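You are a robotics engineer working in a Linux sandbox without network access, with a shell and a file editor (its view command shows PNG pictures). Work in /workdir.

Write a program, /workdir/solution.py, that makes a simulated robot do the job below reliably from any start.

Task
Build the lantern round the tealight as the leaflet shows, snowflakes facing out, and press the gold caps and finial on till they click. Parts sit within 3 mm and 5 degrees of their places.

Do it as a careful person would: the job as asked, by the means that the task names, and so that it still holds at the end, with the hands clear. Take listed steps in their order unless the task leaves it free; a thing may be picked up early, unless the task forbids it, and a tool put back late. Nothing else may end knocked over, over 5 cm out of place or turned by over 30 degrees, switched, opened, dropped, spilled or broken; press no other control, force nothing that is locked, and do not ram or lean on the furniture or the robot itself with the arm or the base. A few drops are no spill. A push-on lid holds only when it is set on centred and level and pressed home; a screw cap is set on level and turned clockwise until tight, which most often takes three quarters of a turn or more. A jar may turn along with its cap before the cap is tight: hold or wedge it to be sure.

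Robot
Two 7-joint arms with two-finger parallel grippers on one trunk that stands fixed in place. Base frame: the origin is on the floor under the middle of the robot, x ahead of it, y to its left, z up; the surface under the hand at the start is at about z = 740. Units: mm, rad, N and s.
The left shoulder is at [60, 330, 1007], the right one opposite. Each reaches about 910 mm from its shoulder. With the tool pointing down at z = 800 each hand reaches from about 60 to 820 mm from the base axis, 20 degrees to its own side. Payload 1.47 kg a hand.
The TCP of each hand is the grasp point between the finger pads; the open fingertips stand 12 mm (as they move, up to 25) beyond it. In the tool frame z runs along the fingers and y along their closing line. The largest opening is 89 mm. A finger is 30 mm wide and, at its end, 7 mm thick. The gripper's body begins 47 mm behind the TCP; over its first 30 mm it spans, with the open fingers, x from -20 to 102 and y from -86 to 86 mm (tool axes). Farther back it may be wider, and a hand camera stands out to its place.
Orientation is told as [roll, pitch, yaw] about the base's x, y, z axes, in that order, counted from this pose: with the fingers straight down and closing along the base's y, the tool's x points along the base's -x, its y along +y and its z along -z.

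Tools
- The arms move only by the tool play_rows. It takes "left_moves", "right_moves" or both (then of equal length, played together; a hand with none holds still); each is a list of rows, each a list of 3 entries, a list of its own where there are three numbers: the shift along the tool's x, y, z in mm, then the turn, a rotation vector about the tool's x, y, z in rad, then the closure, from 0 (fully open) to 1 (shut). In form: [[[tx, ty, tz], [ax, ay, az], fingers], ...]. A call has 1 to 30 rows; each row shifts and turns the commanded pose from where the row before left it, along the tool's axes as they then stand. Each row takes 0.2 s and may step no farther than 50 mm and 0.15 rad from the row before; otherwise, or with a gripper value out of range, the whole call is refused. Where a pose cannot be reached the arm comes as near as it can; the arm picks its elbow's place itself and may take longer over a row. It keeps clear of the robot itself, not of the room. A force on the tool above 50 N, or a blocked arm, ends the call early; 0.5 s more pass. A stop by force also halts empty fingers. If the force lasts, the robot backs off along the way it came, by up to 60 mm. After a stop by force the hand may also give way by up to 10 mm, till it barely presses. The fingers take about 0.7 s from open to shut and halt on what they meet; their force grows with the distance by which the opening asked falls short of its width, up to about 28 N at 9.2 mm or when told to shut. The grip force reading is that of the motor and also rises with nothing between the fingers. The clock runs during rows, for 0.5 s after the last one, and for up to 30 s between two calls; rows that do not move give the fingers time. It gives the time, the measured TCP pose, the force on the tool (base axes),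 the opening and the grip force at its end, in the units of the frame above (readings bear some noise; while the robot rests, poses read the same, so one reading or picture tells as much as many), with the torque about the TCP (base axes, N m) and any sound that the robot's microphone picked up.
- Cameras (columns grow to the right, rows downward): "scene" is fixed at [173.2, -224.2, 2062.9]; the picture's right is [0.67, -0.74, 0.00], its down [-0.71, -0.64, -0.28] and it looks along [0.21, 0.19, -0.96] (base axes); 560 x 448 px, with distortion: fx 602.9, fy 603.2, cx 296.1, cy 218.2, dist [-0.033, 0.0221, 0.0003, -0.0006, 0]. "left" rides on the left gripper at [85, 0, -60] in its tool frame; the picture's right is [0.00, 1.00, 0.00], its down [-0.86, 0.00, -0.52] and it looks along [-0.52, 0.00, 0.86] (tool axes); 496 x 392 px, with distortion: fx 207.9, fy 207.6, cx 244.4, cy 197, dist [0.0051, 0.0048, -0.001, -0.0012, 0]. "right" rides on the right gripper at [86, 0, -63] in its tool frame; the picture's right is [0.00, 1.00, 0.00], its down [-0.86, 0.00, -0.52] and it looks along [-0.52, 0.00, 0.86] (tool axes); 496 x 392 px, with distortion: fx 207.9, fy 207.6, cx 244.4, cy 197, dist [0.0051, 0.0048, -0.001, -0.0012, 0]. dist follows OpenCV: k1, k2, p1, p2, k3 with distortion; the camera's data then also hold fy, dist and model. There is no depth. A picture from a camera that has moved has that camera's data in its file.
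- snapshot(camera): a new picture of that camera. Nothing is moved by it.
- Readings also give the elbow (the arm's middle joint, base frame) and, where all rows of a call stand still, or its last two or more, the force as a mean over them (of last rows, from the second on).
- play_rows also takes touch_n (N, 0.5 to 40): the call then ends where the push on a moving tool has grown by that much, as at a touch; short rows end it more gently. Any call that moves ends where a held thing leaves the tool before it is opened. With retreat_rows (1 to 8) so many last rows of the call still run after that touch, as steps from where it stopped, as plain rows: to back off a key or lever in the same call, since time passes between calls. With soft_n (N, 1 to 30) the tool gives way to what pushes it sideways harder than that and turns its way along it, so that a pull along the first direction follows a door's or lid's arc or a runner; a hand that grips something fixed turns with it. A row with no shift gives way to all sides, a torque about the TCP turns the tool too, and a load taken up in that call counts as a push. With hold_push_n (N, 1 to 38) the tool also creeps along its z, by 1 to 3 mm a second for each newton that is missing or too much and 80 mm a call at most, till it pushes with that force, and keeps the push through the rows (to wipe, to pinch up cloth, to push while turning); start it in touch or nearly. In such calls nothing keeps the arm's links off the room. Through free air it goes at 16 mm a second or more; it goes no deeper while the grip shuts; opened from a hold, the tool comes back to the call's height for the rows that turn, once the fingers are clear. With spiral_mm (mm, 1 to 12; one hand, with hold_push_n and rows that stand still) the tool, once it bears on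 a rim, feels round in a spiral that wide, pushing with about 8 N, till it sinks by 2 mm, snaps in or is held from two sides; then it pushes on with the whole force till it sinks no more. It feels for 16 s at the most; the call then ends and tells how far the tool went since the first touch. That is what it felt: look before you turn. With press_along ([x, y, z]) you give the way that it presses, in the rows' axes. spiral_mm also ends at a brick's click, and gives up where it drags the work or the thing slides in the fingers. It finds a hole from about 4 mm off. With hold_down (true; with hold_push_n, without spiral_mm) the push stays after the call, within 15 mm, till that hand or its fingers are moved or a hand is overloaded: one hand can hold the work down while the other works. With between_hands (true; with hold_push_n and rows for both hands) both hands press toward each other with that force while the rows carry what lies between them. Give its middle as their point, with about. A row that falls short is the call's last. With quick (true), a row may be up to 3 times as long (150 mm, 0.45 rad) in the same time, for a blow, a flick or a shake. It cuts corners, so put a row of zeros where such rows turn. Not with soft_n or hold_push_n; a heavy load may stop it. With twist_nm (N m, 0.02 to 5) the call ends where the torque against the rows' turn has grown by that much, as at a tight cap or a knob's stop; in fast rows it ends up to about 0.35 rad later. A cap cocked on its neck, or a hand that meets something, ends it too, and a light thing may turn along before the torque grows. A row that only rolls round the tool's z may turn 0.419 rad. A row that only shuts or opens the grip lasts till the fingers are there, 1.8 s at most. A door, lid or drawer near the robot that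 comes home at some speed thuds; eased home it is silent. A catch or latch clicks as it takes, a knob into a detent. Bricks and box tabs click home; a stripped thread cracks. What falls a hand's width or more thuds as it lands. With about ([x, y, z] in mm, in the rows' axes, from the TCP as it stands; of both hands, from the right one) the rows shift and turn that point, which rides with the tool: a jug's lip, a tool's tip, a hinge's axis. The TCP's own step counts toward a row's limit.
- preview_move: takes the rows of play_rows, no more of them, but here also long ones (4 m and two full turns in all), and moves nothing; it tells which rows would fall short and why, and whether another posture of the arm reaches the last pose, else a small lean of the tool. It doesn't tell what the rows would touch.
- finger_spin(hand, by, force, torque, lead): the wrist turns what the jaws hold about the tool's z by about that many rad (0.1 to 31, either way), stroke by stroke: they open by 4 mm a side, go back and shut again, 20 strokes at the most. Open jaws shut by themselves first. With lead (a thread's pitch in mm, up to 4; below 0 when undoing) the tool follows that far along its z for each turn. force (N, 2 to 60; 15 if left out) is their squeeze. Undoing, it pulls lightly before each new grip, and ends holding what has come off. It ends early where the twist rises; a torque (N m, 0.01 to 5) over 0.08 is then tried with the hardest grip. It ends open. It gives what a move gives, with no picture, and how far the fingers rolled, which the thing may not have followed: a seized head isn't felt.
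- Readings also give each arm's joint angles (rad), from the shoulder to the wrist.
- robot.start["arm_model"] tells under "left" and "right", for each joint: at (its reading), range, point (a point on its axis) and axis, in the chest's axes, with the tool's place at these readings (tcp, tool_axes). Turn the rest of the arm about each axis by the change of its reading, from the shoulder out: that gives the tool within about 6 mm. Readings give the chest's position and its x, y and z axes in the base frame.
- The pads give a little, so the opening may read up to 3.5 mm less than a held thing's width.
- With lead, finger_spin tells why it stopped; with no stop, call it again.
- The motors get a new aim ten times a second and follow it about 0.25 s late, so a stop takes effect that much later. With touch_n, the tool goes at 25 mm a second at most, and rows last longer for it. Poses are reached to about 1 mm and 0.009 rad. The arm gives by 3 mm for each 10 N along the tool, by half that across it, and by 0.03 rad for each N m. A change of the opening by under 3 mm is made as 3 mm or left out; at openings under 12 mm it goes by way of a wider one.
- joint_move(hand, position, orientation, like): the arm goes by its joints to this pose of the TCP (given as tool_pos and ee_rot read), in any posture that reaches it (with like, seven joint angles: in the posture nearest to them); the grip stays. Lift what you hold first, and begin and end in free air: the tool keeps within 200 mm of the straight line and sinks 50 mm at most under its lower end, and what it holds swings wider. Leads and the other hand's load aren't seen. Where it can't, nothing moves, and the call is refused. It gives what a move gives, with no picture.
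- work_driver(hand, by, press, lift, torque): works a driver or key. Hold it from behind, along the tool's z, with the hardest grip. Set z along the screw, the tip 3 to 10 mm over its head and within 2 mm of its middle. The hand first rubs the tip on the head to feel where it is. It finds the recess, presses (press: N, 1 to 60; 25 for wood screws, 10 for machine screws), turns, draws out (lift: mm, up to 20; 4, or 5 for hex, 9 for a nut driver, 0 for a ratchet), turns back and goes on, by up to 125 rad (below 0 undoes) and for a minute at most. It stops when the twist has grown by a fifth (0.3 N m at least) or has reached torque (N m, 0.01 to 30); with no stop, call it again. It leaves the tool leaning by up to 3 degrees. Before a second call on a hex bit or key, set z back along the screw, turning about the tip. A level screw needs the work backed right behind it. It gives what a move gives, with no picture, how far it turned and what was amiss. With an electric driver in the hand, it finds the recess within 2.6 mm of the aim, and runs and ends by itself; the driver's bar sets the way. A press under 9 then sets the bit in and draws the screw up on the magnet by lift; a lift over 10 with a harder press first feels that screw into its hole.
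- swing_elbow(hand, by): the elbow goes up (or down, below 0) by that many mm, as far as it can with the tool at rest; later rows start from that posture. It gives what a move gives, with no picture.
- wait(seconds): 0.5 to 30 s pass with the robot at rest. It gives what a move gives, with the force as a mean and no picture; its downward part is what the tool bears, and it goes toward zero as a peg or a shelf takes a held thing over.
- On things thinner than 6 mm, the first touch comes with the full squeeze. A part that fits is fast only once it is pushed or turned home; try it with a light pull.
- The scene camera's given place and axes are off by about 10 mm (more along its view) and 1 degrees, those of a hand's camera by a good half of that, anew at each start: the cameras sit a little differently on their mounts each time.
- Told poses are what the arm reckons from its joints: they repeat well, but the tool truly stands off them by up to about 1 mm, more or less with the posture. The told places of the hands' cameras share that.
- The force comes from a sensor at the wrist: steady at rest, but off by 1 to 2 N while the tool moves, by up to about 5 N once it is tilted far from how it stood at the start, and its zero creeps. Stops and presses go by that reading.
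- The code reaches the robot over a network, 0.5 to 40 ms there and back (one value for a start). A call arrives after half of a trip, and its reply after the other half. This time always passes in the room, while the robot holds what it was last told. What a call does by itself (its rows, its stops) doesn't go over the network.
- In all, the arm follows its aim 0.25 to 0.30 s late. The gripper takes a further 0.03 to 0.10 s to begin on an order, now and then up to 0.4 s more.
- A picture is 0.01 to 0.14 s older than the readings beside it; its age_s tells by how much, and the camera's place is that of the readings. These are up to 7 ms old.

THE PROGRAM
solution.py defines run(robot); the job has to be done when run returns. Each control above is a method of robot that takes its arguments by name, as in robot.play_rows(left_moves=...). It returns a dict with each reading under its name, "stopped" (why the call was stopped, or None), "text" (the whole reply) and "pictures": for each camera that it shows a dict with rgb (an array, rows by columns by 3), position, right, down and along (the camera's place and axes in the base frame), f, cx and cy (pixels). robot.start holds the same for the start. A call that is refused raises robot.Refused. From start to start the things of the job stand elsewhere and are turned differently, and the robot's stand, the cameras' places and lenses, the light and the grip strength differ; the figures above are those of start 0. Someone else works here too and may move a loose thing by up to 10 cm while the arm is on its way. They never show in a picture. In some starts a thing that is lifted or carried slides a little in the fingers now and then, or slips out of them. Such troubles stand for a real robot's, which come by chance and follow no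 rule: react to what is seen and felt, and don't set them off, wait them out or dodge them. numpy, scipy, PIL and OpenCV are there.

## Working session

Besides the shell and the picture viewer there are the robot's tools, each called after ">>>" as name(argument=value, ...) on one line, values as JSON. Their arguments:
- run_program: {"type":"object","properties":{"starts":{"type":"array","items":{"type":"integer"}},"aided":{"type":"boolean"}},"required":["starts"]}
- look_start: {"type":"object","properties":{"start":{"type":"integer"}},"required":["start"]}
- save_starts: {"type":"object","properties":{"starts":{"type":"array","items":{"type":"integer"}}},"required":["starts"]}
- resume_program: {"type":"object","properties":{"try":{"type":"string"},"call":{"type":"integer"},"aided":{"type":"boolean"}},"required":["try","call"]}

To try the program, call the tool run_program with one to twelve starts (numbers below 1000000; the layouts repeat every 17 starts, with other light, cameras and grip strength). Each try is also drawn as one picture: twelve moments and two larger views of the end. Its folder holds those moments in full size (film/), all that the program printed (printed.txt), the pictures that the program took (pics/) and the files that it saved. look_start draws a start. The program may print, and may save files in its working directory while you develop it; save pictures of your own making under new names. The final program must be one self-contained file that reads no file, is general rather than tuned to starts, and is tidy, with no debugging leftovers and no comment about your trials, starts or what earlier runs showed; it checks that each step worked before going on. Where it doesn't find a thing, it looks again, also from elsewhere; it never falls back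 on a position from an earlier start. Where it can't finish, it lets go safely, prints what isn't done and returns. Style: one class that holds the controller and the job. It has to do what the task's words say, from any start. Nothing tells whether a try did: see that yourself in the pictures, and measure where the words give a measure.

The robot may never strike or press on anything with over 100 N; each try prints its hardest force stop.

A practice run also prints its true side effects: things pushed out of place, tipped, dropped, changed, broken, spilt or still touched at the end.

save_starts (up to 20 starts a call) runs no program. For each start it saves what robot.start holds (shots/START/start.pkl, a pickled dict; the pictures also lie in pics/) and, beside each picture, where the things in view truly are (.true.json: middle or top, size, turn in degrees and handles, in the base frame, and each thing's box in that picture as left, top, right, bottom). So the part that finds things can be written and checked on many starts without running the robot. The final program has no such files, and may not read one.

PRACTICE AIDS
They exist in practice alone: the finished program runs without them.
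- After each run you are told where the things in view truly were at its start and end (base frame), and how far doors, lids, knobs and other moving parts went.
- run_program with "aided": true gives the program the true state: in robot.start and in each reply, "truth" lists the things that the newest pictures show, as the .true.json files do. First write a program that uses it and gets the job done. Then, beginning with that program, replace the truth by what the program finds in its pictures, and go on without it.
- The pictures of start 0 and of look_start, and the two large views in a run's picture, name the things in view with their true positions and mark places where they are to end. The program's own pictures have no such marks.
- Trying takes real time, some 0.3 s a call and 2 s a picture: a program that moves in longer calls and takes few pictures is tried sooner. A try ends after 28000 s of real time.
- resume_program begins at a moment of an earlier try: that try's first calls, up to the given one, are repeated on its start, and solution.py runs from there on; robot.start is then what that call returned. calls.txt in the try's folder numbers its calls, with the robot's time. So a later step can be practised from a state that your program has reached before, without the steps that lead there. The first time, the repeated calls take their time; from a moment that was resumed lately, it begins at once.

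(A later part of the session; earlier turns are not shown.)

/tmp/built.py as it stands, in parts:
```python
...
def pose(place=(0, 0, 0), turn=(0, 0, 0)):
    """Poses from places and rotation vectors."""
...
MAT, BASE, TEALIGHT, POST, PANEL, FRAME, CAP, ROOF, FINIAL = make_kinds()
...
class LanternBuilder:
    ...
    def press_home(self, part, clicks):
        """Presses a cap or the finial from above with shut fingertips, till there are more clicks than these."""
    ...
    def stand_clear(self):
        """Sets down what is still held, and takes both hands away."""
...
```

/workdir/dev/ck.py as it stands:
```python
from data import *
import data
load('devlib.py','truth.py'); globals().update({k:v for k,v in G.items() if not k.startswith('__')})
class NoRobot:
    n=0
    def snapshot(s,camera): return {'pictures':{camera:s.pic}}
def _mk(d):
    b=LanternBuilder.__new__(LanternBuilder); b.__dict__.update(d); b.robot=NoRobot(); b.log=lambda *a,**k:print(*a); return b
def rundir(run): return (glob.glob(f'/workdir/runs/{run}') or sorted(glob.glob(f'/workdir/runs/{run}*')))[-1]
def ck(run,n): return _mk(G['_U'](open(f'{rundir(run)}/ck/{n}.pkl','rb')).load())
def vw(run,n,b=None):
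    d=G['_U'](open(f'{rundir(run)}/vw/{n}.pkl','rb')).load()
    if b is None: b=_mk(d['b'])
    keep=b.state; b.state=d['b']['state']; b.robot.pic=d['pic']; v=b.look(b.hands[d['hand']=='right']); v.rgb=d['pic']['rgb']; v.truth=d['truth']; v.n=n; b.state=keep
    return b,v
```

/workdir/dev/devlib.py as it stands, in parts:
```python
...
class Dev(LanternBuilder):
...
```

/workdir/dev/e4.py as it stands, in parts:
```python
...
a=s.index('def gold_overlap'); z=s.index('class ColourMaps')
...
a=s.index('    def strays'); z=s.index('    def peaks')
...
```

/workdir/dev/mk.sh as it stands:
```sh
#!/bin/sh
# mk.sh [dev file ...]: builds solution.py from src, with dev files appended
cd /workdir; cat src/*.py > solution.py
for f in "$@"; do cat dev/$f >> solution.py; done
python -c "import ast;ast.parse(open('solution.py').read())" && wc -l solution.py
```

>>> run_program(starts=[136,137,138,139,140,141,142,143,144,145,146,147])

```text
start 136: the program ran to its end; ended at 1007 s after 519 calls; force stops 0; side effects: none; picture: runs/051_start136/film.png
truly, at the start (base frame, mm): battery tealight middle [392.0, -3.0, 765.0], turned -79.0 degrees; grooved post middle [405.0, 280.0, 798.0], turned -90.0 degrees; snowflake panel middle [539.0, 255.0, 798.0], turned -90.0 degrees; grooved post middle [405.0, 225.0, 798.0], turned -90.0 degrees; snowflake panel middle [539.0, 140.0, 798.0], turned -90.0 degrees; grooved post middle [405.0, 170.0, 798.0], turned -90.0 degrees; snowflake panel middle [629.0, 255.0, 798.0], turned -90.0 degrees; grooved post middle [405.0, 115.0, 798.0], turned -90.0 degrees; snowflake panel middle [629.0, 140.0, 798.0], turned -90.0 degrees; crown frame middle [605.0, -180.0, 759.0], turned -90.0 degrees; lantern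 roof middle [605.0, -310.0, 774.0], turned -90.0 degrees; corner cap middle [409.0, -353.0, 756.0], turned 128.0 degrees; corner cap middle [698.0, -123.0, 748.0], turned -25.0 degrees; corner cap middle [341.0, -117.0, 748.0], turned -80.0 degrees; corner cap middle [395.0, -305.0, 756.0], turned -90.0 degrees; pointed finial middle [451.0, -303.0, 758.0], turned 38.0 degrees
truly, at the end (base frame, mm): grooved post middle [474.0, 26.0, 815.0], turned -90.0 degrees; snowflake panel middle [519.0, 26.0, 815.0], turned 180.0 degrees; grooved post middle [566.0, 26.0, 815.0], turned -91.0 degrees; crown frame middle [520.0, -20.0, 868.0], turned -90.0 degrees; corner cap middle [474.0, 26.0, 879.0], turned 44.0 degrees; corner cap middle [566.0, 26.0, 879.0], turned -46.0 degrees
The lantern is built.

start 137: the program ran to its end; ended at 1097 s after 576 calls; force stops 0; side effects: none; picture: runs/051_start137/film.png
truly, at the start (base frame, mm): battery tealight middle [545.0, -97.0, 765.0], turned 72.0 degrees; grooved post middle [555.0, 130.0, 798.0], turned -90.0 degrees; snowflake panel middle [689.0, 105.0, 798.0], turned -90.0 degrees; grooved post middle [555.0, 75.0, 798.0], turned -90.0 degrees; snowflake panel middle [689.0, -10.0, 798.0], turned -90.0 degrees; grooved post middle [555.0, 20.0, 798.0], turned -90.0 degrees; snowflake panel middle [779.0, 105.0, 798.0], turned -90.0 degrees; grooved post middle [555.0, -35.0, 798.0], turned -90.0 degrees; snowflake panel middle [779.0, -10.0, 798.0], turned -90.0 degrees; crown frame middle [755.0, -330.0, 759.0], turned -90.0 degrees; lantern roof middle [755.0, -460.0, 774.0], turned -90.0 degrees; corner cap middle [689.0, -493.0, 756.0], turned 81.0 degrees; corner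 cap middle [605.0, -477.0, 756.0], turned -43.0 degrees; corner cap middle [550.0, -346.0, 756.0], turned 66.0 degrees; corner cap middle [545.0, -455.0, 756.0], turned -90.0 degrees; pointed finial middle [648.0, -254.0, 758.0], turned 160.0 degrees
truly, at the end (base frame, mm): grooved post middle [625.0, -121.0, 815.0], turned -91.0 degrees; grooved post middle [716.0, -214.0, 815.0], turned -89.0 degrees; snowflake panel middle [670.0, -214.0, 815.0], turned 179.0 degrees; grooved post middle [624.0, -213.0, 815.0], turned -90.0 degrees; snowflake panel middle [625.0, -167.0, 815.0], turned 89.0 degrees; crown frame middle [670.0, -168.0, 868.0], turned -91.0 degrees; lantern roof middle [671.0, -168.0, 891.0], turned -91.0 degrees; corner cap middle [716.0, -214.0, 879.0], turned 112.0 degrees; corner cap middle [717.0, -122.0, 879.0], turned 5.0 degrees; corner cap middle [624.0, -213.0, 879.0], turned 80.0 degrees; corner cap middle [625.0, -121.0, 879.0], turned -50.0 degrees; pointed finial middle [671.0, -168.0, 925.0], turned 125.0 degrees
The lantern is built.

start 138: the program ran to its end; ended at 1195 s after 612 calls; force stops 0; side effects: none; picture: runs/051_start138/film.png
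truly, at the start (base frame, mm): battery tealight middle [489.0, 15.0, 765.0], turned 104.0 degrees; grooved post middle [405.0, 180.0, 798.0], turned -90.0 degrees; snowflake panel middle [539.0, 155.0, 798.0], turned -90.0 degrees; grooved post middle [405.0, 125.0, 798.0], turned -90.0 degrees; snowflake panel middle [539.0, 40.0, 798.0], turned -90.0 degrees; grooved post middle [405.0, 70.0, 798.0], turned -90.0 degrees; snowflake panel middle [629.0, 155.0, 798.0], turned -90.0 degrees; grooved post middle [405.0, 15.0, 798.0], turned -90.0 degrees; snowflake panel middle [629.0, 40.0, 798.0], turned -90.0 degrees; crown frame middle [605.0, -280.0, 759.0], turned -90.0 degrees; lantern roof middle [605.0, -410.0, 774.0], turned -90.0 degrees; corner cap middle [334.0, 51.0, 748.0], turned -92.0 degrees; corner cap middle [461.0, -342.0, 756.0], turned 28.0 degrees; corner cap middle [355.0, -448.0, 756.0], turned -59.0 degrees; corner cap middle [395.0, -405.0, 756.0], turned -90.0 degrees; pointed finial middle [721.0, -345.0, 749.0], turned 26.0 degrees
truly, at the end (base frame, mm): grooved post middle [608.0, -72.0, 815.0], turned -91.0 degrees; snowflake panel middle [563.0, -72.0, 815.0], turned 180.0 degrees; grooved post middle [515.0, -164.0, 815.0], turned -91.0 degrees; snowflake panel middle [515.0, -117.0, 815.0], turned -90.0 degrees; grooved post middle [515.0, -72.0, 815.0], turned -92.0 degrees; crown frame middle [561.0, -118.0, 868.0], turned -91.0 degrees; lantern roof middle [562.0, -119.0, 891.0], turned -91.0 degrees; corner cap middle [515.0, -164.0, 879.0], turned 119.0 degrees; corner cap middle [607.0, -73.0, 879.0], turned 55.0 degrees; corner cap middle [515.0, -72.0, 879.0], turned -7.0 degrees; corner cap middle [607.0, -165.0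, 879.0], turned -62.0 degrees; pointed finial middle [562.0, -119.0, 925.0], turned -27.0 degrees
The lantern is built.

start 139: the program ran to its end; ended at 1228 s after 615 calls; force stops 0; side effects: none; picture: runs/051_start139/film.png
truly, at the start (base frame, mm): battery tealight middle [358.0, -98.0, 765.0], turned -105.0 degrees; grooved post middle [355.0, 180.0, 798.0], turned -90.0 degrees; snowflake panel middle [489.0, 155.0, 798.0], turned -90.0 degrees; grooved post middle [355.0, 125.0, 798.0], turned -90.0 degrees; snowflake panel middle [489.0, 40.0, 798.0], turned -90.0 degrees; grooved post middle [355.0, 70.0, 798.0], turned -90.0 degrees; snowflake panel middle [579.0, 155.0, 798.0], turned -90.0 degrees; grooved post middle [355.0, 15.0, 798.0], turned -90.0 degrees; snowflake panel middle [579.0, 40.0, 798.0], turned -90.0 degrees; crown frame middle [538.0, -285.0, 759.0], turned -174.0 degrees; lantern roof middle [555.0, -410.0, 774.0], turned -90.0 degrees; corner cap middle [320.0, 21.0, 756.0], turned 150.0 degrees; corner cap middle [427.0, -270.0, 756.0], turned -11.0 degrees; corner cap middle [319.0, -334.0, 756.0], turned 103.0 degrees; corner cap middle [345.0, -405.0, 756.0], turned -90.0 degrees; pointed finial middle [601.0, -49.0, 758.0], turned -165.0 degrees
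truly, at the end (base frame, mm): grooved post middle [432.0, -164.0, 815.0], turned -90.0 degrees; snowflake panel middle [478.0, -164.0, 815.0], turned -1.0 degrees; grooved post middle [526.0, -73.0, 815.0], turned -91.0 degrees; snowflake panel middle [480.0, -72.0, 815.0], turned 179.0 degrees; snowflake panel middle [432.0, -119.0, 815.0], turned -91.0 degrees; grooved post middle [433.0, -72.0, 815.0], turned -92.0 degrees; crown frame middle [479.0, -118.0, 868.0], turned 179.0 degrees; lantern roof middle [480.0, -118.0, 891.0], turned -1.0 degrees; corner cap middle [524.0, -165.0, 879.0], turned 105.0 degrees; corner cap middle [526.0, -73.0, 879.0], turned 15.0 degrees; corner cap middle [432.0, -164.0, 879.0], turned 125.0 degrees; corner cap middle [434.0, -72.0, 879.0], turned 73.0 degrees; pointed finial middle [480.0, -118.0, 925.0], turned 73.0 degrees
The lantern is built.

start 140: the program ran to its end; ended at 980 s after 530 calls; force stops 0; side effects: none; picture: runs/051_start140/film.png
truly, at the start (base frame, mm): battery tealight middle [439.0, -152.0, 765.0], turned -138.0 degrees; grooved post middle [455.0, 180.0, 798.0], turned -90.0 degrees; snowflake panel middle [589.0, 155.0, 798.0], turned -90.0 degrees; grooved post middle [455.0, 125.0, 798.0], turned -90.0 degrees; snowflake panel middle [589.0, 40.0, 798.0], turned -90.0 degrees; grooved post middle [455.0, 70.0, 798.0], turned -90.0 degrees; snowflake panel middle [679.0, 155.0, 798.0], turned -90.0 degrees; grooved post middle [455.0, 15.0, 798.0], turned -90.0 degrees; snowflake panel middle [679.0, 40.0, 798.0], turned -90.0 degrees; crown frame middle [655.0, -280.0, 759.0], turned -90.0 degrees; lantern roof middle [655.0, -410.0, 774.0], turned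 -90.0 degrees; corner cap middle [407.0, -415.0, 756.0], turned 123.0 degrees; corner cap middle [511.0, -194.0, 756.0], turned -61.0 degrees; corner cap middle [727.0, -395.0, 756.0], turned -1.0 degrees; corner cap middle [445.0, -405.0, 756.0], turned -90.0 degrees; pointed finial middle [498.0, -473.0, 750.0], turned -164.0 degrees
truly, at the end (base frame, mm): battery tealight middle [611.0, -118.0, 782.0], turned 132.0 degrees; grooved post middle [658.0, -73.0, 815.0], turned -91.0 degrees; snowflake panel middle [610.0, -164.0, 815.0], turned -1.0 degrees; grooved post middle [656.0, -165.0, 815.0], turned -92.0 degrees; snowflake panel middle [657.0, -118.0, 815.0], turned 89.0 degrees; grooved post middle [564.0, -164.0, 815.0], turned -91.0 degrees; snowflake panel middle [564.0, -119.0, 815.0], turned -91.0 degrees; grooved post middle [565.0, -72.0, 815.0], turned -92.0 degrees; snowflake panel middle [611.0, -72.0, 815.0], turned 179.0 degrees; crown frame middle [611.0, -118.0, 868.0], turned -91.0 degrees; lantern roof middle [612.0, -118.0, 891.0], turned -91.0 degrees; corner cap middle [564.0, -164.0, 879.0], turned 148.0 degrees; corner cap middle [565.0, -72.0, 879.0], turned -34.0 degrees; corner cap middle [656.0, -165.0, 879.0], turned 13.0 degrees; corner cap middle [657.0, -73.0, 879.0], turned -11.0 degrees; pointed finial middle [612.0, -118.0, 925.0], turned -121.0 degrees
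The lantern is built.

start 141: the program ran to its end; ended at 1081 s after 546 calls; force stops 0; side effects: none; picture: runs/051_start141/film.png
truly, at the start (base frame, mm): battery tealight middle [385.0, -112.0, 765.0], turned 111.0 degrees; grooved post middle [405.0, 230.0, 798.0], turned -90.0 degrees; snowflake panel middle [539.0, 205.0, 798.0], turned -90.0 degrees; grooved post middle [405.0, 175.0, 798.0], turned -90.0 degrees; snowflake panel middle [539.0, 90.0, 798.0], turned -90.0 degrees; grooved post middle [405.0, 120.0, 798.0], turned -90.0 degrees; snowflake panel middle [629.0, 205.0, 798.0], turned -90.0 degrees; grooved post middle [405.0, 65.0, 798.0], turned -90.0 degrees; snowflake panel middle [629.0, 90.0, 798.0], turned -90.0 degrees; crown frame middle [638.0, -211.0, 756.0], turned 95.0 degrees; lantern roof middle [605.0, -360.0, 774.0], turned -90.0 degrees; corner cap middle [435.0, -155.0, 756.0], turned 110.0 degrees; corner cap middle [420.0, -274.0, 756.0], turned 127.0 degrees; corner cap middle [361.0, -384.0, 756.0], turned 0.0 degrees; corner cap middle [395.0, -355.0, 756.0], turned -90.0 degrees; pointed finial middle [489.0, -235.0, 758.0], turned -27.0 degrees
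truly, at the end (base frame, mm): grooved post middle [607.0, -115.0, 815.0], turned 180.0 degrees; snowflake panel middle [561.0, -24.0, 815.0], turned 180.0 degrees; grooved post middle [607.0, -24.0, 815.0], turned -90.0 degrees; snowflake panel middle [607.0, -69.0, 815.0], turned 90.0 degrees; grooved post middle [514.0, -115.0, 815.0], turned -90.0 degrees; grooved post middle [514.0, -23.0, 815.0], turned -90.0 degrees; snowflake panel middle [515.0, -69.0, 815.0], turned -90.0 degrees; crown frame middle [561.0, -69.0, 868.0], turned 90.0 degrees; lantern roof middle [561.0, -70.0, 891.0], turned 0.0 degrees; corner cap middle [607.0, -116.0, 879.0], turned 114.0 degrees; corner cap middle [607.0, -24.0, 879.0], turned 155.0 degrees; corner cap middle [515.0, -24.0, 879.0], turned 39.0 degrees; corner cap middle [515.0, -116.0, 879.0], turned -67.0 degrees; pointed finial middle [561.0, -70.0, 925.0], turned 89.0 degrees
The lantern is built.

start 142: the program ran to its end; ended at 1095 s after 573 calls; force stops 0; side effects: none; picture: runs/051_start142/film.png
truly, at the start (base frame, mm): battery tealight middle [443.0, -52.0, 765.0], turned 88.0 degrees; grooved post middle [455.0, 230.0, 798.0], turned -90.0 degrees; snowflake panel middle [589.0, 205.0, 798.0], turned -90.0 degrees; grooved post middle [455.0, 175.0, 798.0], turned -90.0 degrees; snowflake panel middle [589.0, 90.0, 798.0], turned -90.0 degrees; grooved post middle [455.0, 120.0, 798.0], turned -90.0 degrees; snowflake panel middle [679.0, 205.0, 798.0], turned -90.0 degrees; grooved post middle [455.0, 65.0, 798.0], turned -90.0 degrees; snowflake panel middle [679.0, 90.0, 798.0], turned -90.0 degrees; crown frame middle [684.0, -214.0, 758.0], turned -13.0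 degrees; lantern roof middle [655.0, -360.0, 774.0], turned -90.0 degrees; corner cap middle [385.0, -299.0, 748.0], turned 78.0 degrees; corner cap middle [720.0, -396.0, 756.0], turned -106.0 degrees; corner cap middle [513.0, -333.0, 756.0], turned -20.0 degrees; corner cap middle [445.0, -355.0, 756.0], turned -90.0 degrees; pointed finial middle [410.0, -98.0, 758.0], turned 110.0 degrees
truly, at the end (base frame, mm): grooved post middle [562.0, -114.0, 815.0], turned -91.0 degrees; snowflake panel middle [612.0, -24.0, 815.0], turned 178.0 degrees; grooved post middle [566.0, -22.0, 815.0], turned -93.0 degrees; snowflake panel middle [564.0, -69.0, 815.0], turned -92.0 degrees; grooved post middle [654.0, -118.0, 815.0], turned -92.0 degrees; snowflake panel middle [609.0, -115.0, 815.0], turned -2.0 degrees; crown frame middle [610.0, -69.0, 868.0], turned -2.0 degrees; lantern roof middle [610.0, -70.0, 891.0], turned -92.0 degrees; corner cap middle [562.0, -114.0, 879.0], turned 102.0 degrees; corner cap middle [658.0, -25.0, 881.0], turned -59.0 degrees; corner cap middle [654.0, -117.0, 879.0], turned 8.0 degrees; corner cap middle [566.0, -22.0, 879.0], turned -69.0 degrees; pointed finial middle [610.0, -70.0, 925.0], turned 101.0 degrees
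The lantern is built.

start 143: the program ran to its end; ended at 1000 s after 520 calls; force stops 0; side effects: none; picture: runs/051_start143/film.png
truly, at the start (base frame, mm): battery tealight middle [510.0, -70.0, 765.0], turned -90.0 degrees; grooved post middle [505.0, 230.0, 798.0], turned -90.0 degrees; snowflake panel middle [639.0, 205.0, 798.0], turned -90.0 degrees; grooved post middle [505.0, 175.0, 798.0], turned -90.0 degrees; snowflake panel middle [639.0, 90.0, 798.0], turned -90.0 degrees; grooved post middle [505.0, 120.0, 798.0], turned -90.0 degrees; snowflake panel middle [729.0, 205.0, 798.0], turned -90.0 degrees; grooved post middle [505.0, 65.0, 798.0], turned -90.0 degrees; snowflake panel middle [729.0, 90.0, 798.0], turned -90.0 degrees; crown frame middle [705.0, -230.0, 759.0], turned -90.0 degrees; lantern roof middle [705.0, -360.0, 774.0], turned -90.0 degrees; corner cap middle [483.0, -10.0, 756.0], turned 109.0 degrees; corner cap middle [546.0, -185.0, 756.0], turned 92.0 degrees; corner cap middle [614.0, -180.0, 756.0], turned -88.0 degrees; corner cap middle [495.0, -355.0, 756.0], turned -90.0 degrees; pointed finial middle [510.0, -123.0, 758.0], turned -132.0 degrees
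truly, at the end (base frame, mm): grooved post middle [707.0, -114.0, 815.0], turned -91.0 degrees; grooved post middle [615.0, -114.0, 815.0], turned -90.0 degrees; snowflake panel middle [661.0, -114.0, 815.0], turned 0.0 degrees; grooved post middle [615.0, -23.0, 815.0], turned -91.0 degrees; snowflake panel middle [616.0, -68.0, 815.0], turned -90.0 degrees; crown frame middle [661.0, -68.0, 868.0], turned -90.0 degrees; lantern roof middle [661.0, -68.0, 891.0], turned -90.0 degrees; corner cap middle [707.0, -115.0, 879.0], turned 93.0 degrees; corner cap middle [707.0, -23.0, 879.0], turned 3.0 degrees; corner cap middle [615.0, -23.0, 879.0], turned -71.0 degrees; corner cap middle [615.0, -115.0, 879.0], turned -70.0 degrees; pointed finial middle [661.0, -68.0, 925.0], turned -165.0 degrees
The lantern is built.

start 144: the program ran to its end; ended at 1287 s after 688 calls; force stops 0; side effects: none; picture: runs/051_start144/film.png
truly, at the start (base frame, mm): battery tealight middle [632.0, 70.0, 765.0], turned -64.0 degrees; grooved post middle [455.0, 230.0, 798.0], turned -90.0 degrees; snowflake panel middle [589.0, 205.0, 798.0], turned -90.0 degrees; grooved post middle [455.0, 175.0, 798.0], turned -90.0 degrees; snowflake panel middle [589.0, 90.0, 798.0], turned -90.0 degrees; grooved post middle [455.0, 120.0, 798.0], turned -90.0 degrees; snowflake panel middle [679.0, 205.0, 798.0], turned -90.0 degrees; grooved post middle [455.0, 65.0, 798.0], turned -90.0 degrees; snowflake panel middle [679.0, 90.0, 798.0], turned -90.0 degrees; crown frame middle [654.0, -247.0, 759.0], turned 91.0 degrees; lantern roof middle [655.0, -360.0, 774.0], turned -90.0 degrees; corner cap middle [750.0, -89.0, 748.0], turned -88.0 degrees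; corner cap middle [410.0, -98.0, 756.0], turned 127.0 degrees; corner cap middle [751.0, -299.0, 748.0], turned -2.0 degrees; corner cap middle [445.0, -355.0, 756.0], turned -90.0 degrees; pointed finial middle [732.0, -50.0, 758.0], turned 23.0 degrees
truly, at the end (base frame, mm): grooved post middle [617.0, -115.0, 815.0], turned -92.0 degrees; grooved post middle [525.0, -114.0, 815.0], turned -91.0 degrees; snowflake panel middle [525.0, -67.0, 815.0], turned -90.0 degrees; grooved post middle [526.0, -23.0, 815.0], turned -89.0 degrees; snowflake panel middle [572.0, -114.0, 815.0], turned 0.0 degrees; crown frame middle [572.0, -68.0, 868.0], turned 89.0 degrees; lantern roof middle [573.0, -68.0, 891.0], turned -91.0 degrees; corner cap middle [618.0, -23.0, 879.0], turned 152.0 degrees; pointed finial middle [573.0, -68.0, 925.0], turned -27.0 degrees
The lantern is built.

start 145: the program ran to its end; ended at 1157 s after 590 calls; force stops 0; side effects: none; picture: runs/051_start145/film.png
truly, at the start (base frame, mm): battery tealight middle [649.0, 32.0, 765.0], turned -152.0 degrees; grooved post middle [555.0, 180.0, 798.0], turned -90.0 degrees; snowflake panel middle [689.0, 155.0, 798.0], turned -90.0 degrees; grooved post middle [555.0, 125.0, 798.0], turned -90.0 degrees; snowflake panel middle [689.0, 40.0, 798.0], turned -90.0 degrees; grooved post middle [555.0, 70.0, 798.0], turned -90.0 degrees; snowflake panel middle [779.0, 155.0, 798.0], turned -90.0 degrees; grooved post middle [555.0, 15.0, 798.0], turned -90.0 degrees; snowflake panel middle [779.0, 40.0, 798.0], turned -90.0 degrees; crown frame middle [755.0, -280.0, 759.0], turned -90.0 degrees; lantern roof middle [755.0, -410.0, 774.0], turned -90.0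 degrees; corner cap middle [519.0, -301.0, 756.0], turned 90.0 degrees; corner cap middle [509.0, -402.0, 756.0], turned 173.0 degrees; corner cap middle [810.0, -134.0, 756.0], turned 85.0 degrees; corner cap middle [545.0, -405.0, 756.0], turned -90.0 degrees; pointed finial middle [644.0, -265.0, 758.0], turned 54.0 degrees
truly, at the end (base frame, mm): grooved post middle [622.0, -72.0, 815.0], turned 0.0 degrees; grooved post middle [715.0, -164.0, 815.0], turned -180.0 degrees; grooved post middle [623.0, -164.0, 815.0], turned -90.0 degrees; snowflake panel middle [623.0, -117.0, 815.0], turned -90.0 degrees; crown frame middle [669.0, -118.0, 868.0], turned -90.0 degrees; lantern roof middle [668.0, -119.0, 891.0], turned -90.0 degrees; corner cap middle [714.0, -72.0, 879.0], turned 45.0 degrees; corner cap middle [622.0, -72.0, 879.0], turned -153.0 degrees; corner cap middle [715.0, -164.0, 879.0], turned 92.0 degrees; corner cap middle [623.0, -164.0, 879.0], turned -72.0 degrees; pointed finial middle [668.0, -119.0, 925.0], turned -74.0 degrees
The lantern is built.

start 146: the program ran to its end; ended at 1061 s after 552 calls; force stops 0; side effects: none; picture: runs/051_start146/film.png
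truly, at the start (base frame, mm): battery tealight middle [491.0, 96.0, 765.0], turned 75.0 degrees; grooved post middle [505.0, 330.0, 798.0], turned -90.0 degrees; snowflake panel middle [639.0, 305.0, 798.0], turned -90.0 degrees; grooved post middle [505.0, 275.0, 798.0], turned -90.0 degrees; snowflake panel middle [639.0, 190.0, 798.0], turned -90.0 degrees; grooved post middle [505.0, 220.0, 798.0], turned -90.0 degrees; snowflake panel middle [729.0, 305.0, 798.0], turned -90.0 degrees; grooved post middle [505.0, 165.0, 798.0], turned -90.0 degrees; snowflake panel middle [729.0, 190.0, 798.0], turned -90.0 degrees; crown frame middle [695.0, -136.0, 759.0], turned 175.0 degrees; lantern roof middle [705.0, -260.0, 774.0], turned -90.0 degrees; corner cap middle [455.0, -151.0, 756.0], turned 171.0 degrees; corner cap middle [638.0, -224.0, 756.0], turned -32.0 degrees; corner cap middle [591.0, -100.0, 756.0], turned -67.0 degrees; corner cap middle [495.0, -255.0, 756.0], turned -90.0 degrees; pointed finial middle [785.0, -85.0, 758.0], turned -77.0 degrees
truly, at the end (base frame, mm): grooved post middle [708.0, 76.0, 815.0], turned 2.0 degrees; grooved post middle [709.0, -15.0, 815.0], turned -180.0 degrees; snowflake panel middle [616.0, 29.0, 815.0], turned -89.0 degrees; grooved post middle [617.0, -17.0, 815.0], turned -88.0 degrees; snowflake panel middle [662.0, 75.0, 815.0], turned -179.0 degrees; grooved post middle [615.0, 75.0, 815.0], turned -90.0 degrees; snowflake panel middle [663.0, -16.0, 815.0], turned 1.0 degrees; crown frame middle [663.0, 30.0, 868.0], turned -179.0 degrees; lantern roof middle [663.0, 29.0, 891.0], turned -89.0 degrees; corner cap middle [707.0, 77.0, 879.0], turned -147.0 degrees; corner cap middle [617.0,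 -17.0, 879.0], turned -20.0 degrees; corner cap middle [709.0, -15.0, 879.0], turned 2.0 degrees; corner cap middle [616.0, 75.0, 879.0], turned 39.0 degrees; pointed finial middle [663.0, 29.0, 925.0], turned -150.0 degrees
The lantern is built.

start 147: the program ran to its end; ended at 1161 s after 618 calls; force stops 0; side effects: none; picture: runs/051_start147/film.png
truly, at the start (base frame, mm): battery tealight middle [544.0, 13.0, 765.0], turned 139.0 degrees; grooved post middle [555.0, 230.0, 798.0], turned -90.0 degrees; snowflake panel middle [689.0, 205.0, 798.0], turned -90.0 degrees; grooved post middle [555.0, 175.0, 798.0], turned -90.0 degrees; snowflake panel middle [689.0, 90.0, 798.0], turned -90.0 degrees; grooved post middle [555.0, 120.0, 798.0], turned -90.0 degrees; snowflake panel middle [779.0, 205.0, 798.0], turned -90.0 degrees; grooved post middle [555.0, 65.0, 798.0], turned -90.0 degrees; snowflake panel middle [779.0, 90.0, 798.0], turned -90.0 degrees; crown frame middle [755.0, -230.0, 759.0], turned -90.0 degrees; lantern roof middle [755.0, -360.0, 774.0], turned -90.0 degrees; corner cap middle [617.0, -316.0, 756.0], turned -89.0 degrees; corner cap middle [481.0, -179.0, 748.0], turned -112.0 degrees; corner cap middle [595.0, -210.0, 756.0], turned -180.0 degrees; corner cap middle [545.0, -355.0, 756.0], turned -90.0 degrees; pointed finial middle [561.0, -444.0, 749.0], turned 169.0 degrees
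truly, at the end (base frame, mm): grooved post middle [623.0, -114.0, 815.0], turned -92.0 degrees; grooved post middle [715.0, -114.0, 815.0], turned -90.0 degrees; snowflake panel middle [670.0, -22.0, 815.0], turned 179.0 degrees; grooved post middle [715.0, -22.0, 815.0], turned -180.0 degrees; snowflake panel middle [668.0, -114.0, 815.0], turned 1.0 degrees; grooved post middle [623.0, -21.0, 815.0], turned -89.0 degrees; snowflake panel middle [624.0, -68.0, 815.0], turned -90.0 degrees; crown frame middle [669.0, -67.0, 868.0], turned -90.0 degrees; lantern roof middle [669.0, -68.0, 891.0], turned -90.0 degrees; corner cap middle [715.0, -22.0, 879.0], turned -147.0 degrees; corner cap middle [623.0, -114.0, 879.0], turned -93.0 degrees; corner cap middle [715.0, -114.0, 881.0], turned -179.0 degrees; corner cap middle [623.0, -22.0, 879.0], turned -55.0 degrees; pointed finial middle [669.0, -68.0, 925.0], turned -164.0 degrees
The lantern is built.
```

```bash
cd /workdir; for s in 136 137 138 139 140 141 142 143 144 145 146 147; do echo "== $s"; grep "TROUBLE\|unw\|nudge\|END" runs/051_start$s/log.txt | cut -c1-150; done; sed -n 108,127p src/75_finding.py
```

```text
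== 136
519 END t1007 real1464
== 137
576 END t1097 real1704
== 138
612 END t1195 real1750
== 139
615 END t1228 real1697
== 140
530 END t980 real1462
== 141
292 TROUBLE the crown frame was not where it had been seen
439 TROUBLE the cap was not where it had been seen
546 END t1081 real1595
== 142
573 END t1095 real1673
== 143
222 unwind left [-2.2, 0.0, 2.2, 1.6, 0.0, 1.55, -0.0]
223 unwound left [-2.2, 0.0, 2.2, 1.6, 0.0, 1.55, -0.0] time: 464.8
239 unwind left [-2.07, 0.0, 2.07, 1.6, 0.0, 1.55, 0.0]
240 unwound left [-2.06, 0.0, 2.06, 1.6, 0.0, 1.55, 0.0] time: 496.4
248 unwind left [-1.67, -0.29, 1.45, 1.6, 0.28, 1.58, -0.22]
249 unwound left [-0.44, -0.01, 0.44, 1.61, 0.0, 1.54, -0.0] time: 516.7
520 END t1000 real1531
== 144
152 TROUBLE the post slipped out of the fingers
588 TROUBLE the finial was not where it had been seen
645 TROUBLE the finial does not click
688 END t1287 real1993
== 145
590 END t1157 real1711
== 146
83 TROUBLE the tealight was not where it had been seen
552 END t1061 real1598
== 147
533 TROUBLE the finial slipped out of the fingers
618 END t1161 real1702
    def greenness(self, panel, views):
        """How much greener a panel looks from its y side than from the other."""
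        points, total = apply(panel.pose, PANEL.face), 0
        others = box_planes(self.things([panel], furniture=False))
        for view in views:
            eye = inv(chained(world_chain(view)))[:3, 3]
            shares = votes([view], points[None])[:, 0] @ ~blocked(points, eye, others) / len(points)
            facing = unit(eye - points.mean(0)) @ panel.pose[:3, 1]
            total += (shares[GREEN] - shares[GREY] - shares[LIGHT]) * np.sign(facing) * (abs(facing) > 0.15)
        return total

    def face_snowflakes(self, panel, views):
        """Turns a panel's pose so that its y points to the green side with the snowflakes."""
        green = self.greenness(panel, views)
        if abs(green) < 0.6:
            green += self.greenness(panel, self.look_closer(apply(panel.pose, PANEL.middle), (210, 250), 4))
        self.log("green", float(green))
        if green < 0:
            panel.pose = panel.pose @ yawed(np.pi)
```

View /workdir/runs/051_start137/film.png

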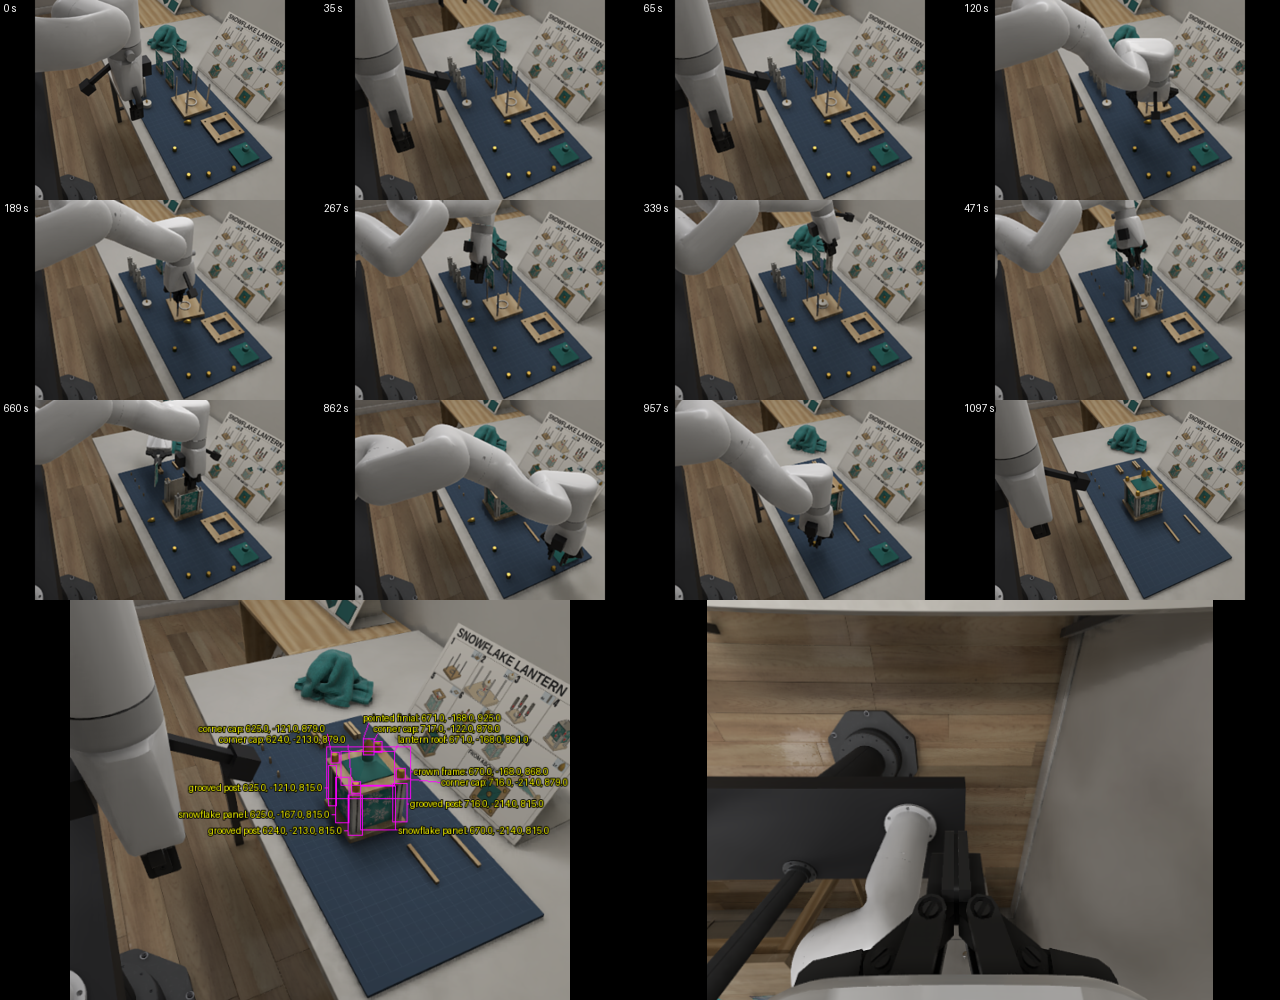

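```bash
cd /workdir; cat > dev/last.py <<'E'
import sys,glob,os,cv2,numpy as np
rows=[]
for r in sys.argv[2:]:
    fs=sorted([f for f in glob.glob(f'/workdir/runs/{r}/pics/*.png') if 'scene' not in f], key=lambda f:int(os.path.basename(f).split('_')[0]))[-int(sys.argv[1]):]
    rows.append(np.hstack([cv2.resize(cv2.imread(f)[20:300,108:388],(420,420),interpolation=cv2.INTER_CUBIC) for f in fs]))
im=np.vstack(rows); cv2.imwrite('/workdir/pics/a.png',(255*(im/255.)**0.75).astype(np.uint8))
E
python3 dev/last.py 3 051_start137 051_start142 051_start147; grep "green" runs/051_start137/log.txt runs/051_start143/log.txt; for s in 142 147; do echo == $s; grep "press\|CK cap\|CK roof\|CK crown\|at seat cap\|entered\|choice cap" runs/051_start$s/log.txt | awk '/CK crown/{p=1} p' | cut -c1-130 | awk '/CK roof/{exit} {print}'; done
```

```text
runs/051_start137/log.txt:50 green 5.85
runs/051_start137/log.txt:50 green 4.22
runs/051_start137/log.txt:50 green 5.11
runs/051_start137/log.txt:50 green 2.44
runs/051_start143/log.txt:50 green 7.11
runs/051_start143/log.txt:50 green 5.48
runs/051_start143/log.txt:50 green 5.70
runs/051_start143/log.txt:50 green 2.44
== 142
385 == CK crown frame t745 real1060
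391 choice cap right 2.34 [ 720.1 -396.1  748.4] z [-0. -0. -1.] 
405 entered [-0.3 -0.5 -7. ] [ 0.1 -0.9  0.1]
406 press 8 901.50 [-3.2 -2.6  8.6] None
407 press 15 901.50 [-3.6 -3.1 15. ] None
408 press 1.50 901.50 [-0.7 -0.7  2. ] None
410 == CK cap t793 real1140
410 choice cap right 3.12 [ 512.8 -332.7  748.1] z [-0.  0. -1.] 
422 entered [-0.2 -0.5 -4.5] [-0.6 -0.5  0.1]
423 press 8 902.40 [-3.  -1.5  7.3] None
424 press 15 902.40 [-3.8 -2.8 14.4] None
425 press 1.50 902.50 [-0.7 -0.4  2.3] None
427 press home right 0.22 [ 0. -0. -1.]
432 press 15 913.10 [-3.5 -1.4 15.2] None
433 press 22 912.30 [-4.  -2.3 21. ] snap
434 press 1.50 912.10 [-0.3  0.2  2.3] None
435 == CK cap t838 real1241
435 choice cap right 3.14 [ 493.8 -368.3  748.2] z [-0.  0. -1.] 
448 entered [-0.6 -0.3 -4.1] [-0.4 -0.1  0. ]
449 press 8 902.10 [-4.6 -1.5  6.8] None
450 press 15 901.90 [-7.  -2.7 14.9] None
451 press 1.50 902.20 [-2.1  1.6  0.3] None
453 press home right 0.25 [-0. -0. -1.]
457 press 15 913.10 [-5.5 -3.  14.4] None
458 press 22 912.70 [-7.1 -3.6 22.1] None
459 press 29 912.10 [-10.2  -4.1  29.2] snap
460 press 1.50 912.10 [0.  0.3 0.4] None
461 == CK cap t884 real1354
461 choice cap right 10.67 [ 392.2 -300.9  748.1] z [-0.  0. -1.] 
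473 entered [-0.4  1.1 -2.1] [-2.8  0.8  1.3]
480 entered [ 0.  -0.8  1.2] [-0.5 -0.2  1.3]
487 entered [ 1.3 -0.1  1.4] [-0.3  0.   1.5]
495 entered [-0.9 -0.2 -6.5] [-0.9 -0.4  0.8]
496 press 8 891.10 [-2.2 -1.8  7.9] None
497 press 15 890.90 [-4.2 -3.6 15.4] None
498 press 1.50 891.30 [-0.4 -0.4  1.3] None
500 press home right 0.70 [ 0. -0. -1.]
505 press 15 912.90 [-6.5 -3.1 15.5] None
506 press 22 911.90 [-8.3 -3.1 21.5] snap
507 press 1.50 912.10 [0.1 0.1 0.2] None
508 == CK cap t964 real1500
514 at seat cap 1.02 [-0.2 -0.2  1.7] [1.02, 1.02]
514 at seat cap 0.79 [ 0.  -0.2  2. ] [0.79, 0.78]
514 at seat cap 0.99 [0.3 0.2 3. ] [0.98, 0.99]
514 at seat cap 1.00 [-0.3 -0.   1.3] [1.0, 0.73]
527 entered [ 0.  -0.2 -5.6] [-0.2  0.1 -0.6]
== 147
365 == CK crown frame t696 real936
371 choice cap right 4.18 [ 617.2 -315.4  748.1] z [-0.   0.1 -1. ] 
387 entered [-0.1 -0.7 -5.3] [-0.9 -1.7  1.4]
388 press 8 901.50 [-3.1 -2.7  6.3] None
389 press 15 901.70 [-3.3 -3.1 13.6] None
390 press 1.50 901.50 [-1.3 -1.7  2.5] None
392 press home right 4.20 [ 0.2  0.1 -1. ]
396 press 15 915.30 [-3.3 -2.4 14.8] None
397 press 22 915.10 [-4.  -2.8 21.4] None
398 press 29 914.20 [-4.3 -3.2 28.4] snap
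399 press 1.50 913.90 [-2.4 -1.   3.4] None
400 == CK cap t758 real1060
400 choice cap right 3.15 [ 594.8 -209.4  748. ] z [-0. -0. -1.] 
412 entered [-0.1 -0.1 -7.1] [-0.8 -0.3 -0.2]
413 press 8 901.60 [-2.9 -1.5  8.5] None
414 press 15 901.50 [-3.5 -1.6 14.5] None
415 press 1.50 901.60 [-0.8 -0.2  2.2] None
417 == CK cap t790 real1123
417 choice cap right 2.88 [ 545.2 -354.2  748.1] z [-0. -0. -1.] 
431 entered [-0.4 -0.3 -7.5] [ 0.2 -0.6  0.2]
432 press 8 901.20 [-3.3 -2.5  8.3] None
433 press 15 901.10 [-4.1 -3.4 14.5] None
434 press 1.50 901.30 [-0.4 -0.6  2.7] None
436 press home right 0.23 [-0. -0. -1.]
440 press 15 912.80 [-5.8 -2.7 14.9] None
441 press 22 912.00 [-7.4 -3.5 21.2] snap
442 press 1.50 911.70 [0.3 0.2 0.8] None
443 == CK cap t835 real1214
443 choice cap right 8.46 [ 488.2 -181.8  748. ] z [-0.  0. -1.] 
456 entered [-0.2  0.2 -6.4] [-0.5  5.   1.1]
457 press 8 890.80 [-2.2  4.1  7.6] None
458 press 15 890.50 [-4.2  2.2 15.2] None
459 press 1.50 891.30 [-0.7  5.3  2. ] None
461 press home right 0.73 [ 0. -0. -1.]
466 press 15 912.80 [-5.3 -2.3 14.9] None
467 press 22 912.20 [-7.1 -2.2 22.4] None
468 press 29 911.20 [-8.5 -3.  27.7] snap
469 press 1.50 911.70 [1.4 1.1 2.9] None
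470 == CK cap t885 real1319
476 at seat cap 1.01 [-0.1 -0.3  0.9] [1.02, 1.01]
476 at seat cap 0.83 [0.6 0.1 2.4] [0.82, 0.82]
476 at seat cap 0.95 [0.3 0.1 1. ] [0.95, 0.82]
476 at seat cap 1.01 [-0.1  0.   1.2] [1.01, 0.76]
488 entered [-0.4  0.2 -4.9] [ 0.1  0.1 -0.2]
```

View /workdir/pics/a.png

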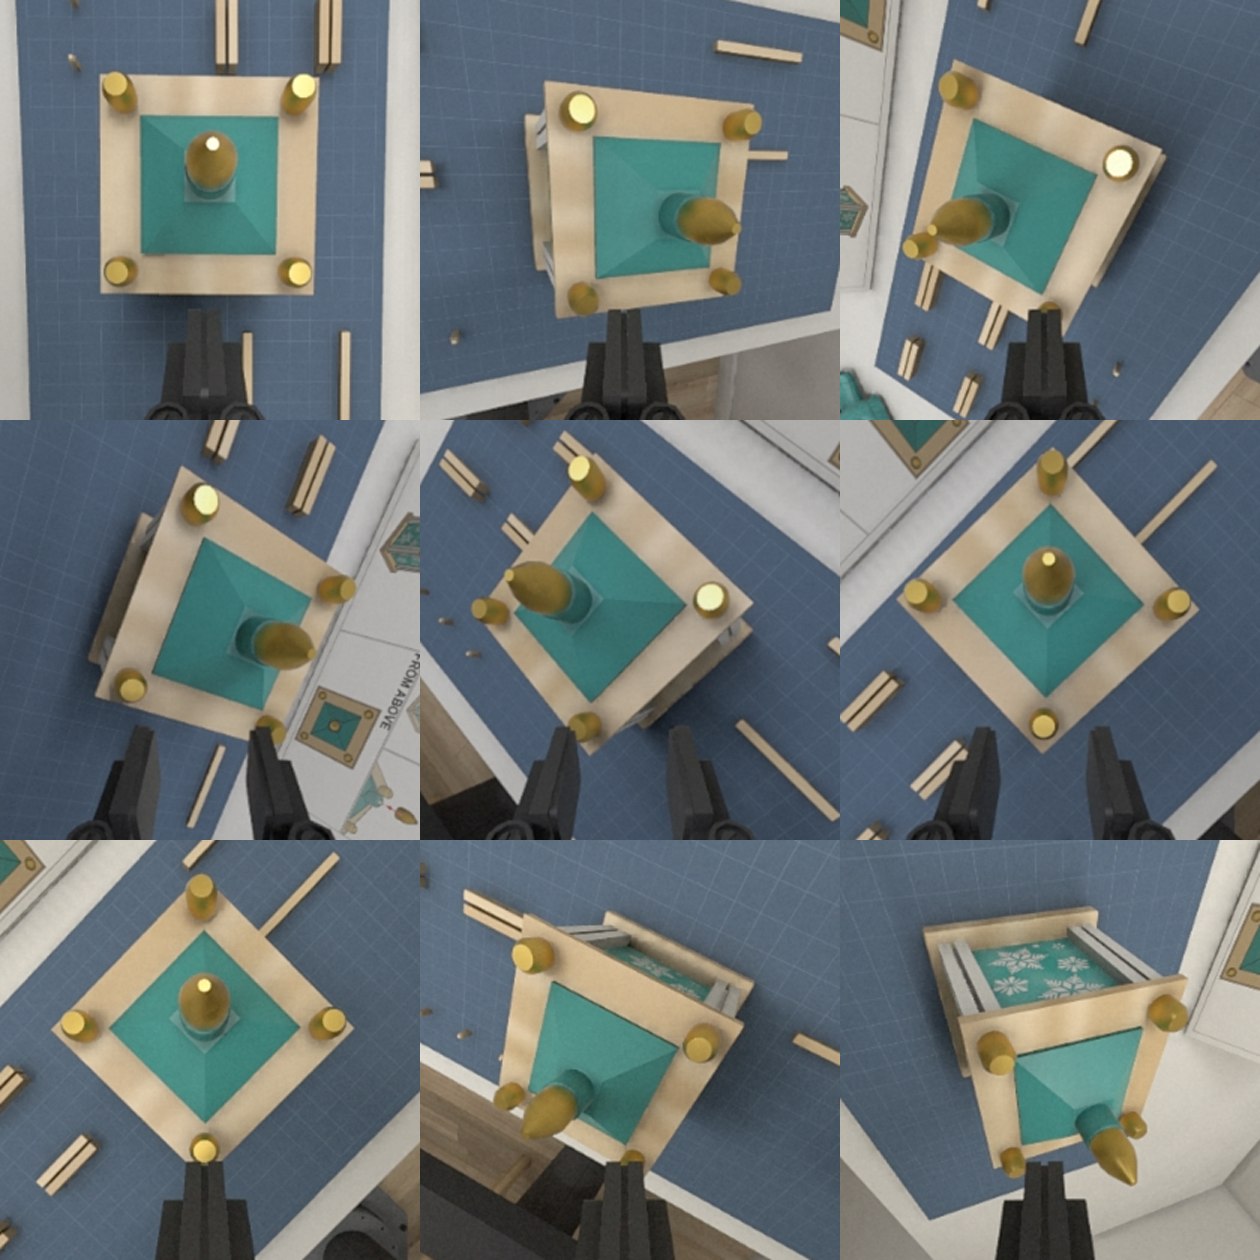

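```bash
cd /workdir; awk '$1>=404 && $1<=411' runs/051_start142/trace.txt | cut -c1-220; awk '$1>=412 && $1<=418' runs/051_start147/trace.txt | cut -c1-220; grep -n "^40[5-9]\|^41[01]" runs/051_start142/calls.txt | cut -c1-300; ls runs/051_start142
```

```text
404 t781.9 play_rows right 1 {} [657.1, -25.4, 912.2] F[-0.3, -0.1, -0.1] w16.0  
405 t784.5 play_rows right 10 {'touch_n': 3.5} [656.5, -25.9, 903.0] F[0.1, -0.9, 0.1] w16.0  
406 t786.0 play_rows right 5 {'hold_push_n': 8, 'press_along': [0.0034410411712790423, -0.005577119193944815, 0.9999785272580372]} [657.8, -25.8, 901.5] F[-3.2, -2.6, 8.6] w16.0  
407 t787.6 play_rows right 5 {'hold_push_n': 15, 'press_along': [0.0019999986666669337, -0.009999813334506663, 0.9999480005173311]} [658.5, -25.1, 901.5] F[-3.6, -3.1, 15.0] w16.0  
408 t789.2 play_rows right 5 {'hold_push_n': 1.5, 'press_along': [-0.004999979166692708, -0.015999117351021285, 0.9998595043566476]} [657.4, -25.8, 901.5] F[-0.7, -0.7, 2.0] w16.0  
409 t790.4 play_rows right 2 {} [657.2, -26.1, 900.6] F[-0.3, -0.1, -0.3] w29.7  
410 t793.1 play_rows right 11 {'touch_n': 8} [657.3, -25.7, 951.9] F[-0.3, -0.2, -0.2] w29.7  
411 t798.5 play_rows right 2 {} [657.2, -25.5, 952.1] F[-0.2, -0.1, -0.2] w29.7  
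412 t781.6 play_rows right 10 {'touch_n': 3.5} [714.4, -113.5, 903.7] F[-0.8, -0.3, -0.2] w15.6  
413 t783.1 play_rows right 5 {'hold_push_n': 8, 'press_along': [-0.0006675306261528901, -0.003930946316546935, 0.9999920510003668]} [715.3, -113.6, 901.6] F[-2.9, -1.5, 8.5] w15.6  
414 t784.7 play_rows right 5 {'hold_push_n': 15, 'press_along': [-0.004999979166692709, -0.004999916667083334, 0.9999750002083329]} [716.8, -113.6, 901.5] F[-3.5, -1.6, 14.5] w15.6  
415 t786.3 play_rows right 5 {'hold_push_n': 1.5, 'press_along': [-0.013999542671148507, -0.004999489176737618, 0.999889502851675]} [714.9, -113.6, 901.6] F[-0.8, -0.2, 2.2] w15.6  
416 t787.4 play_rows right 2 {} [714.7, -113.5, 900.8] F[0.3, 0.1, 0.2] w29.6  
417 t790.2 play_rows right 11 {'touch_n': 8} [715.3, -113.3, 952.7] F[0.0, 0.3, -0.4] w29.6  
418 t795.1 play_rows right 2 {} [715.2, -113.3, 952.5] F[-0.1, 0.2, -0.1] w29.6  
405:405 784.5 s play_rows
406:406 786.0 s play_rows
407:407 787.6 s play_rows
408:408 789.2 s play_rows
409:409 790.4 s play_rows
410:410 793.1 s play_rows
411:411 798.5 s play_rows
calls.txt
ck
film
film.png
log.txt
ov
pics
printed.txt
solution.py
trace.txt
vw
```

```bash
cd /workdir/dev; python3 - <<'E'
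from ck import *
for r,ns in (('051_start142',(385,410,435,461,508)),('051_start147',(365,400,417,443,470))):
    for n in ns:
        b=ck(r,n); print(r,n,b.clicks,repr(b.state.get('heard')), [l for l in b.state['text'].split('\n') if 'heard' in l or 'sound' in l])
E
cd ..; for f in runs/0[34]*_start*/log.txt runs/05*/log.txt; do awk -v f=$f '/ press /&&/snap/{s=1} /CK (cap|finial)/{ if(!s) print f, $0; s=0}' $f; done | cut -c1-100
```

```text
051_start142 385 0 None []
051_start142 410 1 None []
051_start142 435 2 None []
051_start142 461 3 None []
051_start142 508 4 None []
051_start147 365 0 None []
051_start147 400 1 None []
051_start147 417 2 None []
051_start147 443 3 None []
051_start147 470 4 None []
runs/051_start142/log.txt 410 == CK cap t793 real1140
runs/051_start147/log.txt 417 == CK cap t790 real1123
```

```bash
cd /workdir; cat > dev/t_press.py <<'E'
def run(robot):
    b=Dev(robot)
    cap=[p for p in b.parts if p.kind is CAP and p.seat is not None][-1]
    print(cap.pose[:3,3], b.clicks)
    b.press_home(cap,b.clicks)
    print(b.clicks)
    b.stand_clear()
    print(open('log.txt').read())
E
echo /workdir/runs/051_start142/ck/410.pkl > dev/resume.txt; sh dev/mk.sh devlib.py t_press.py
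```

```text
2368 solution.py
```

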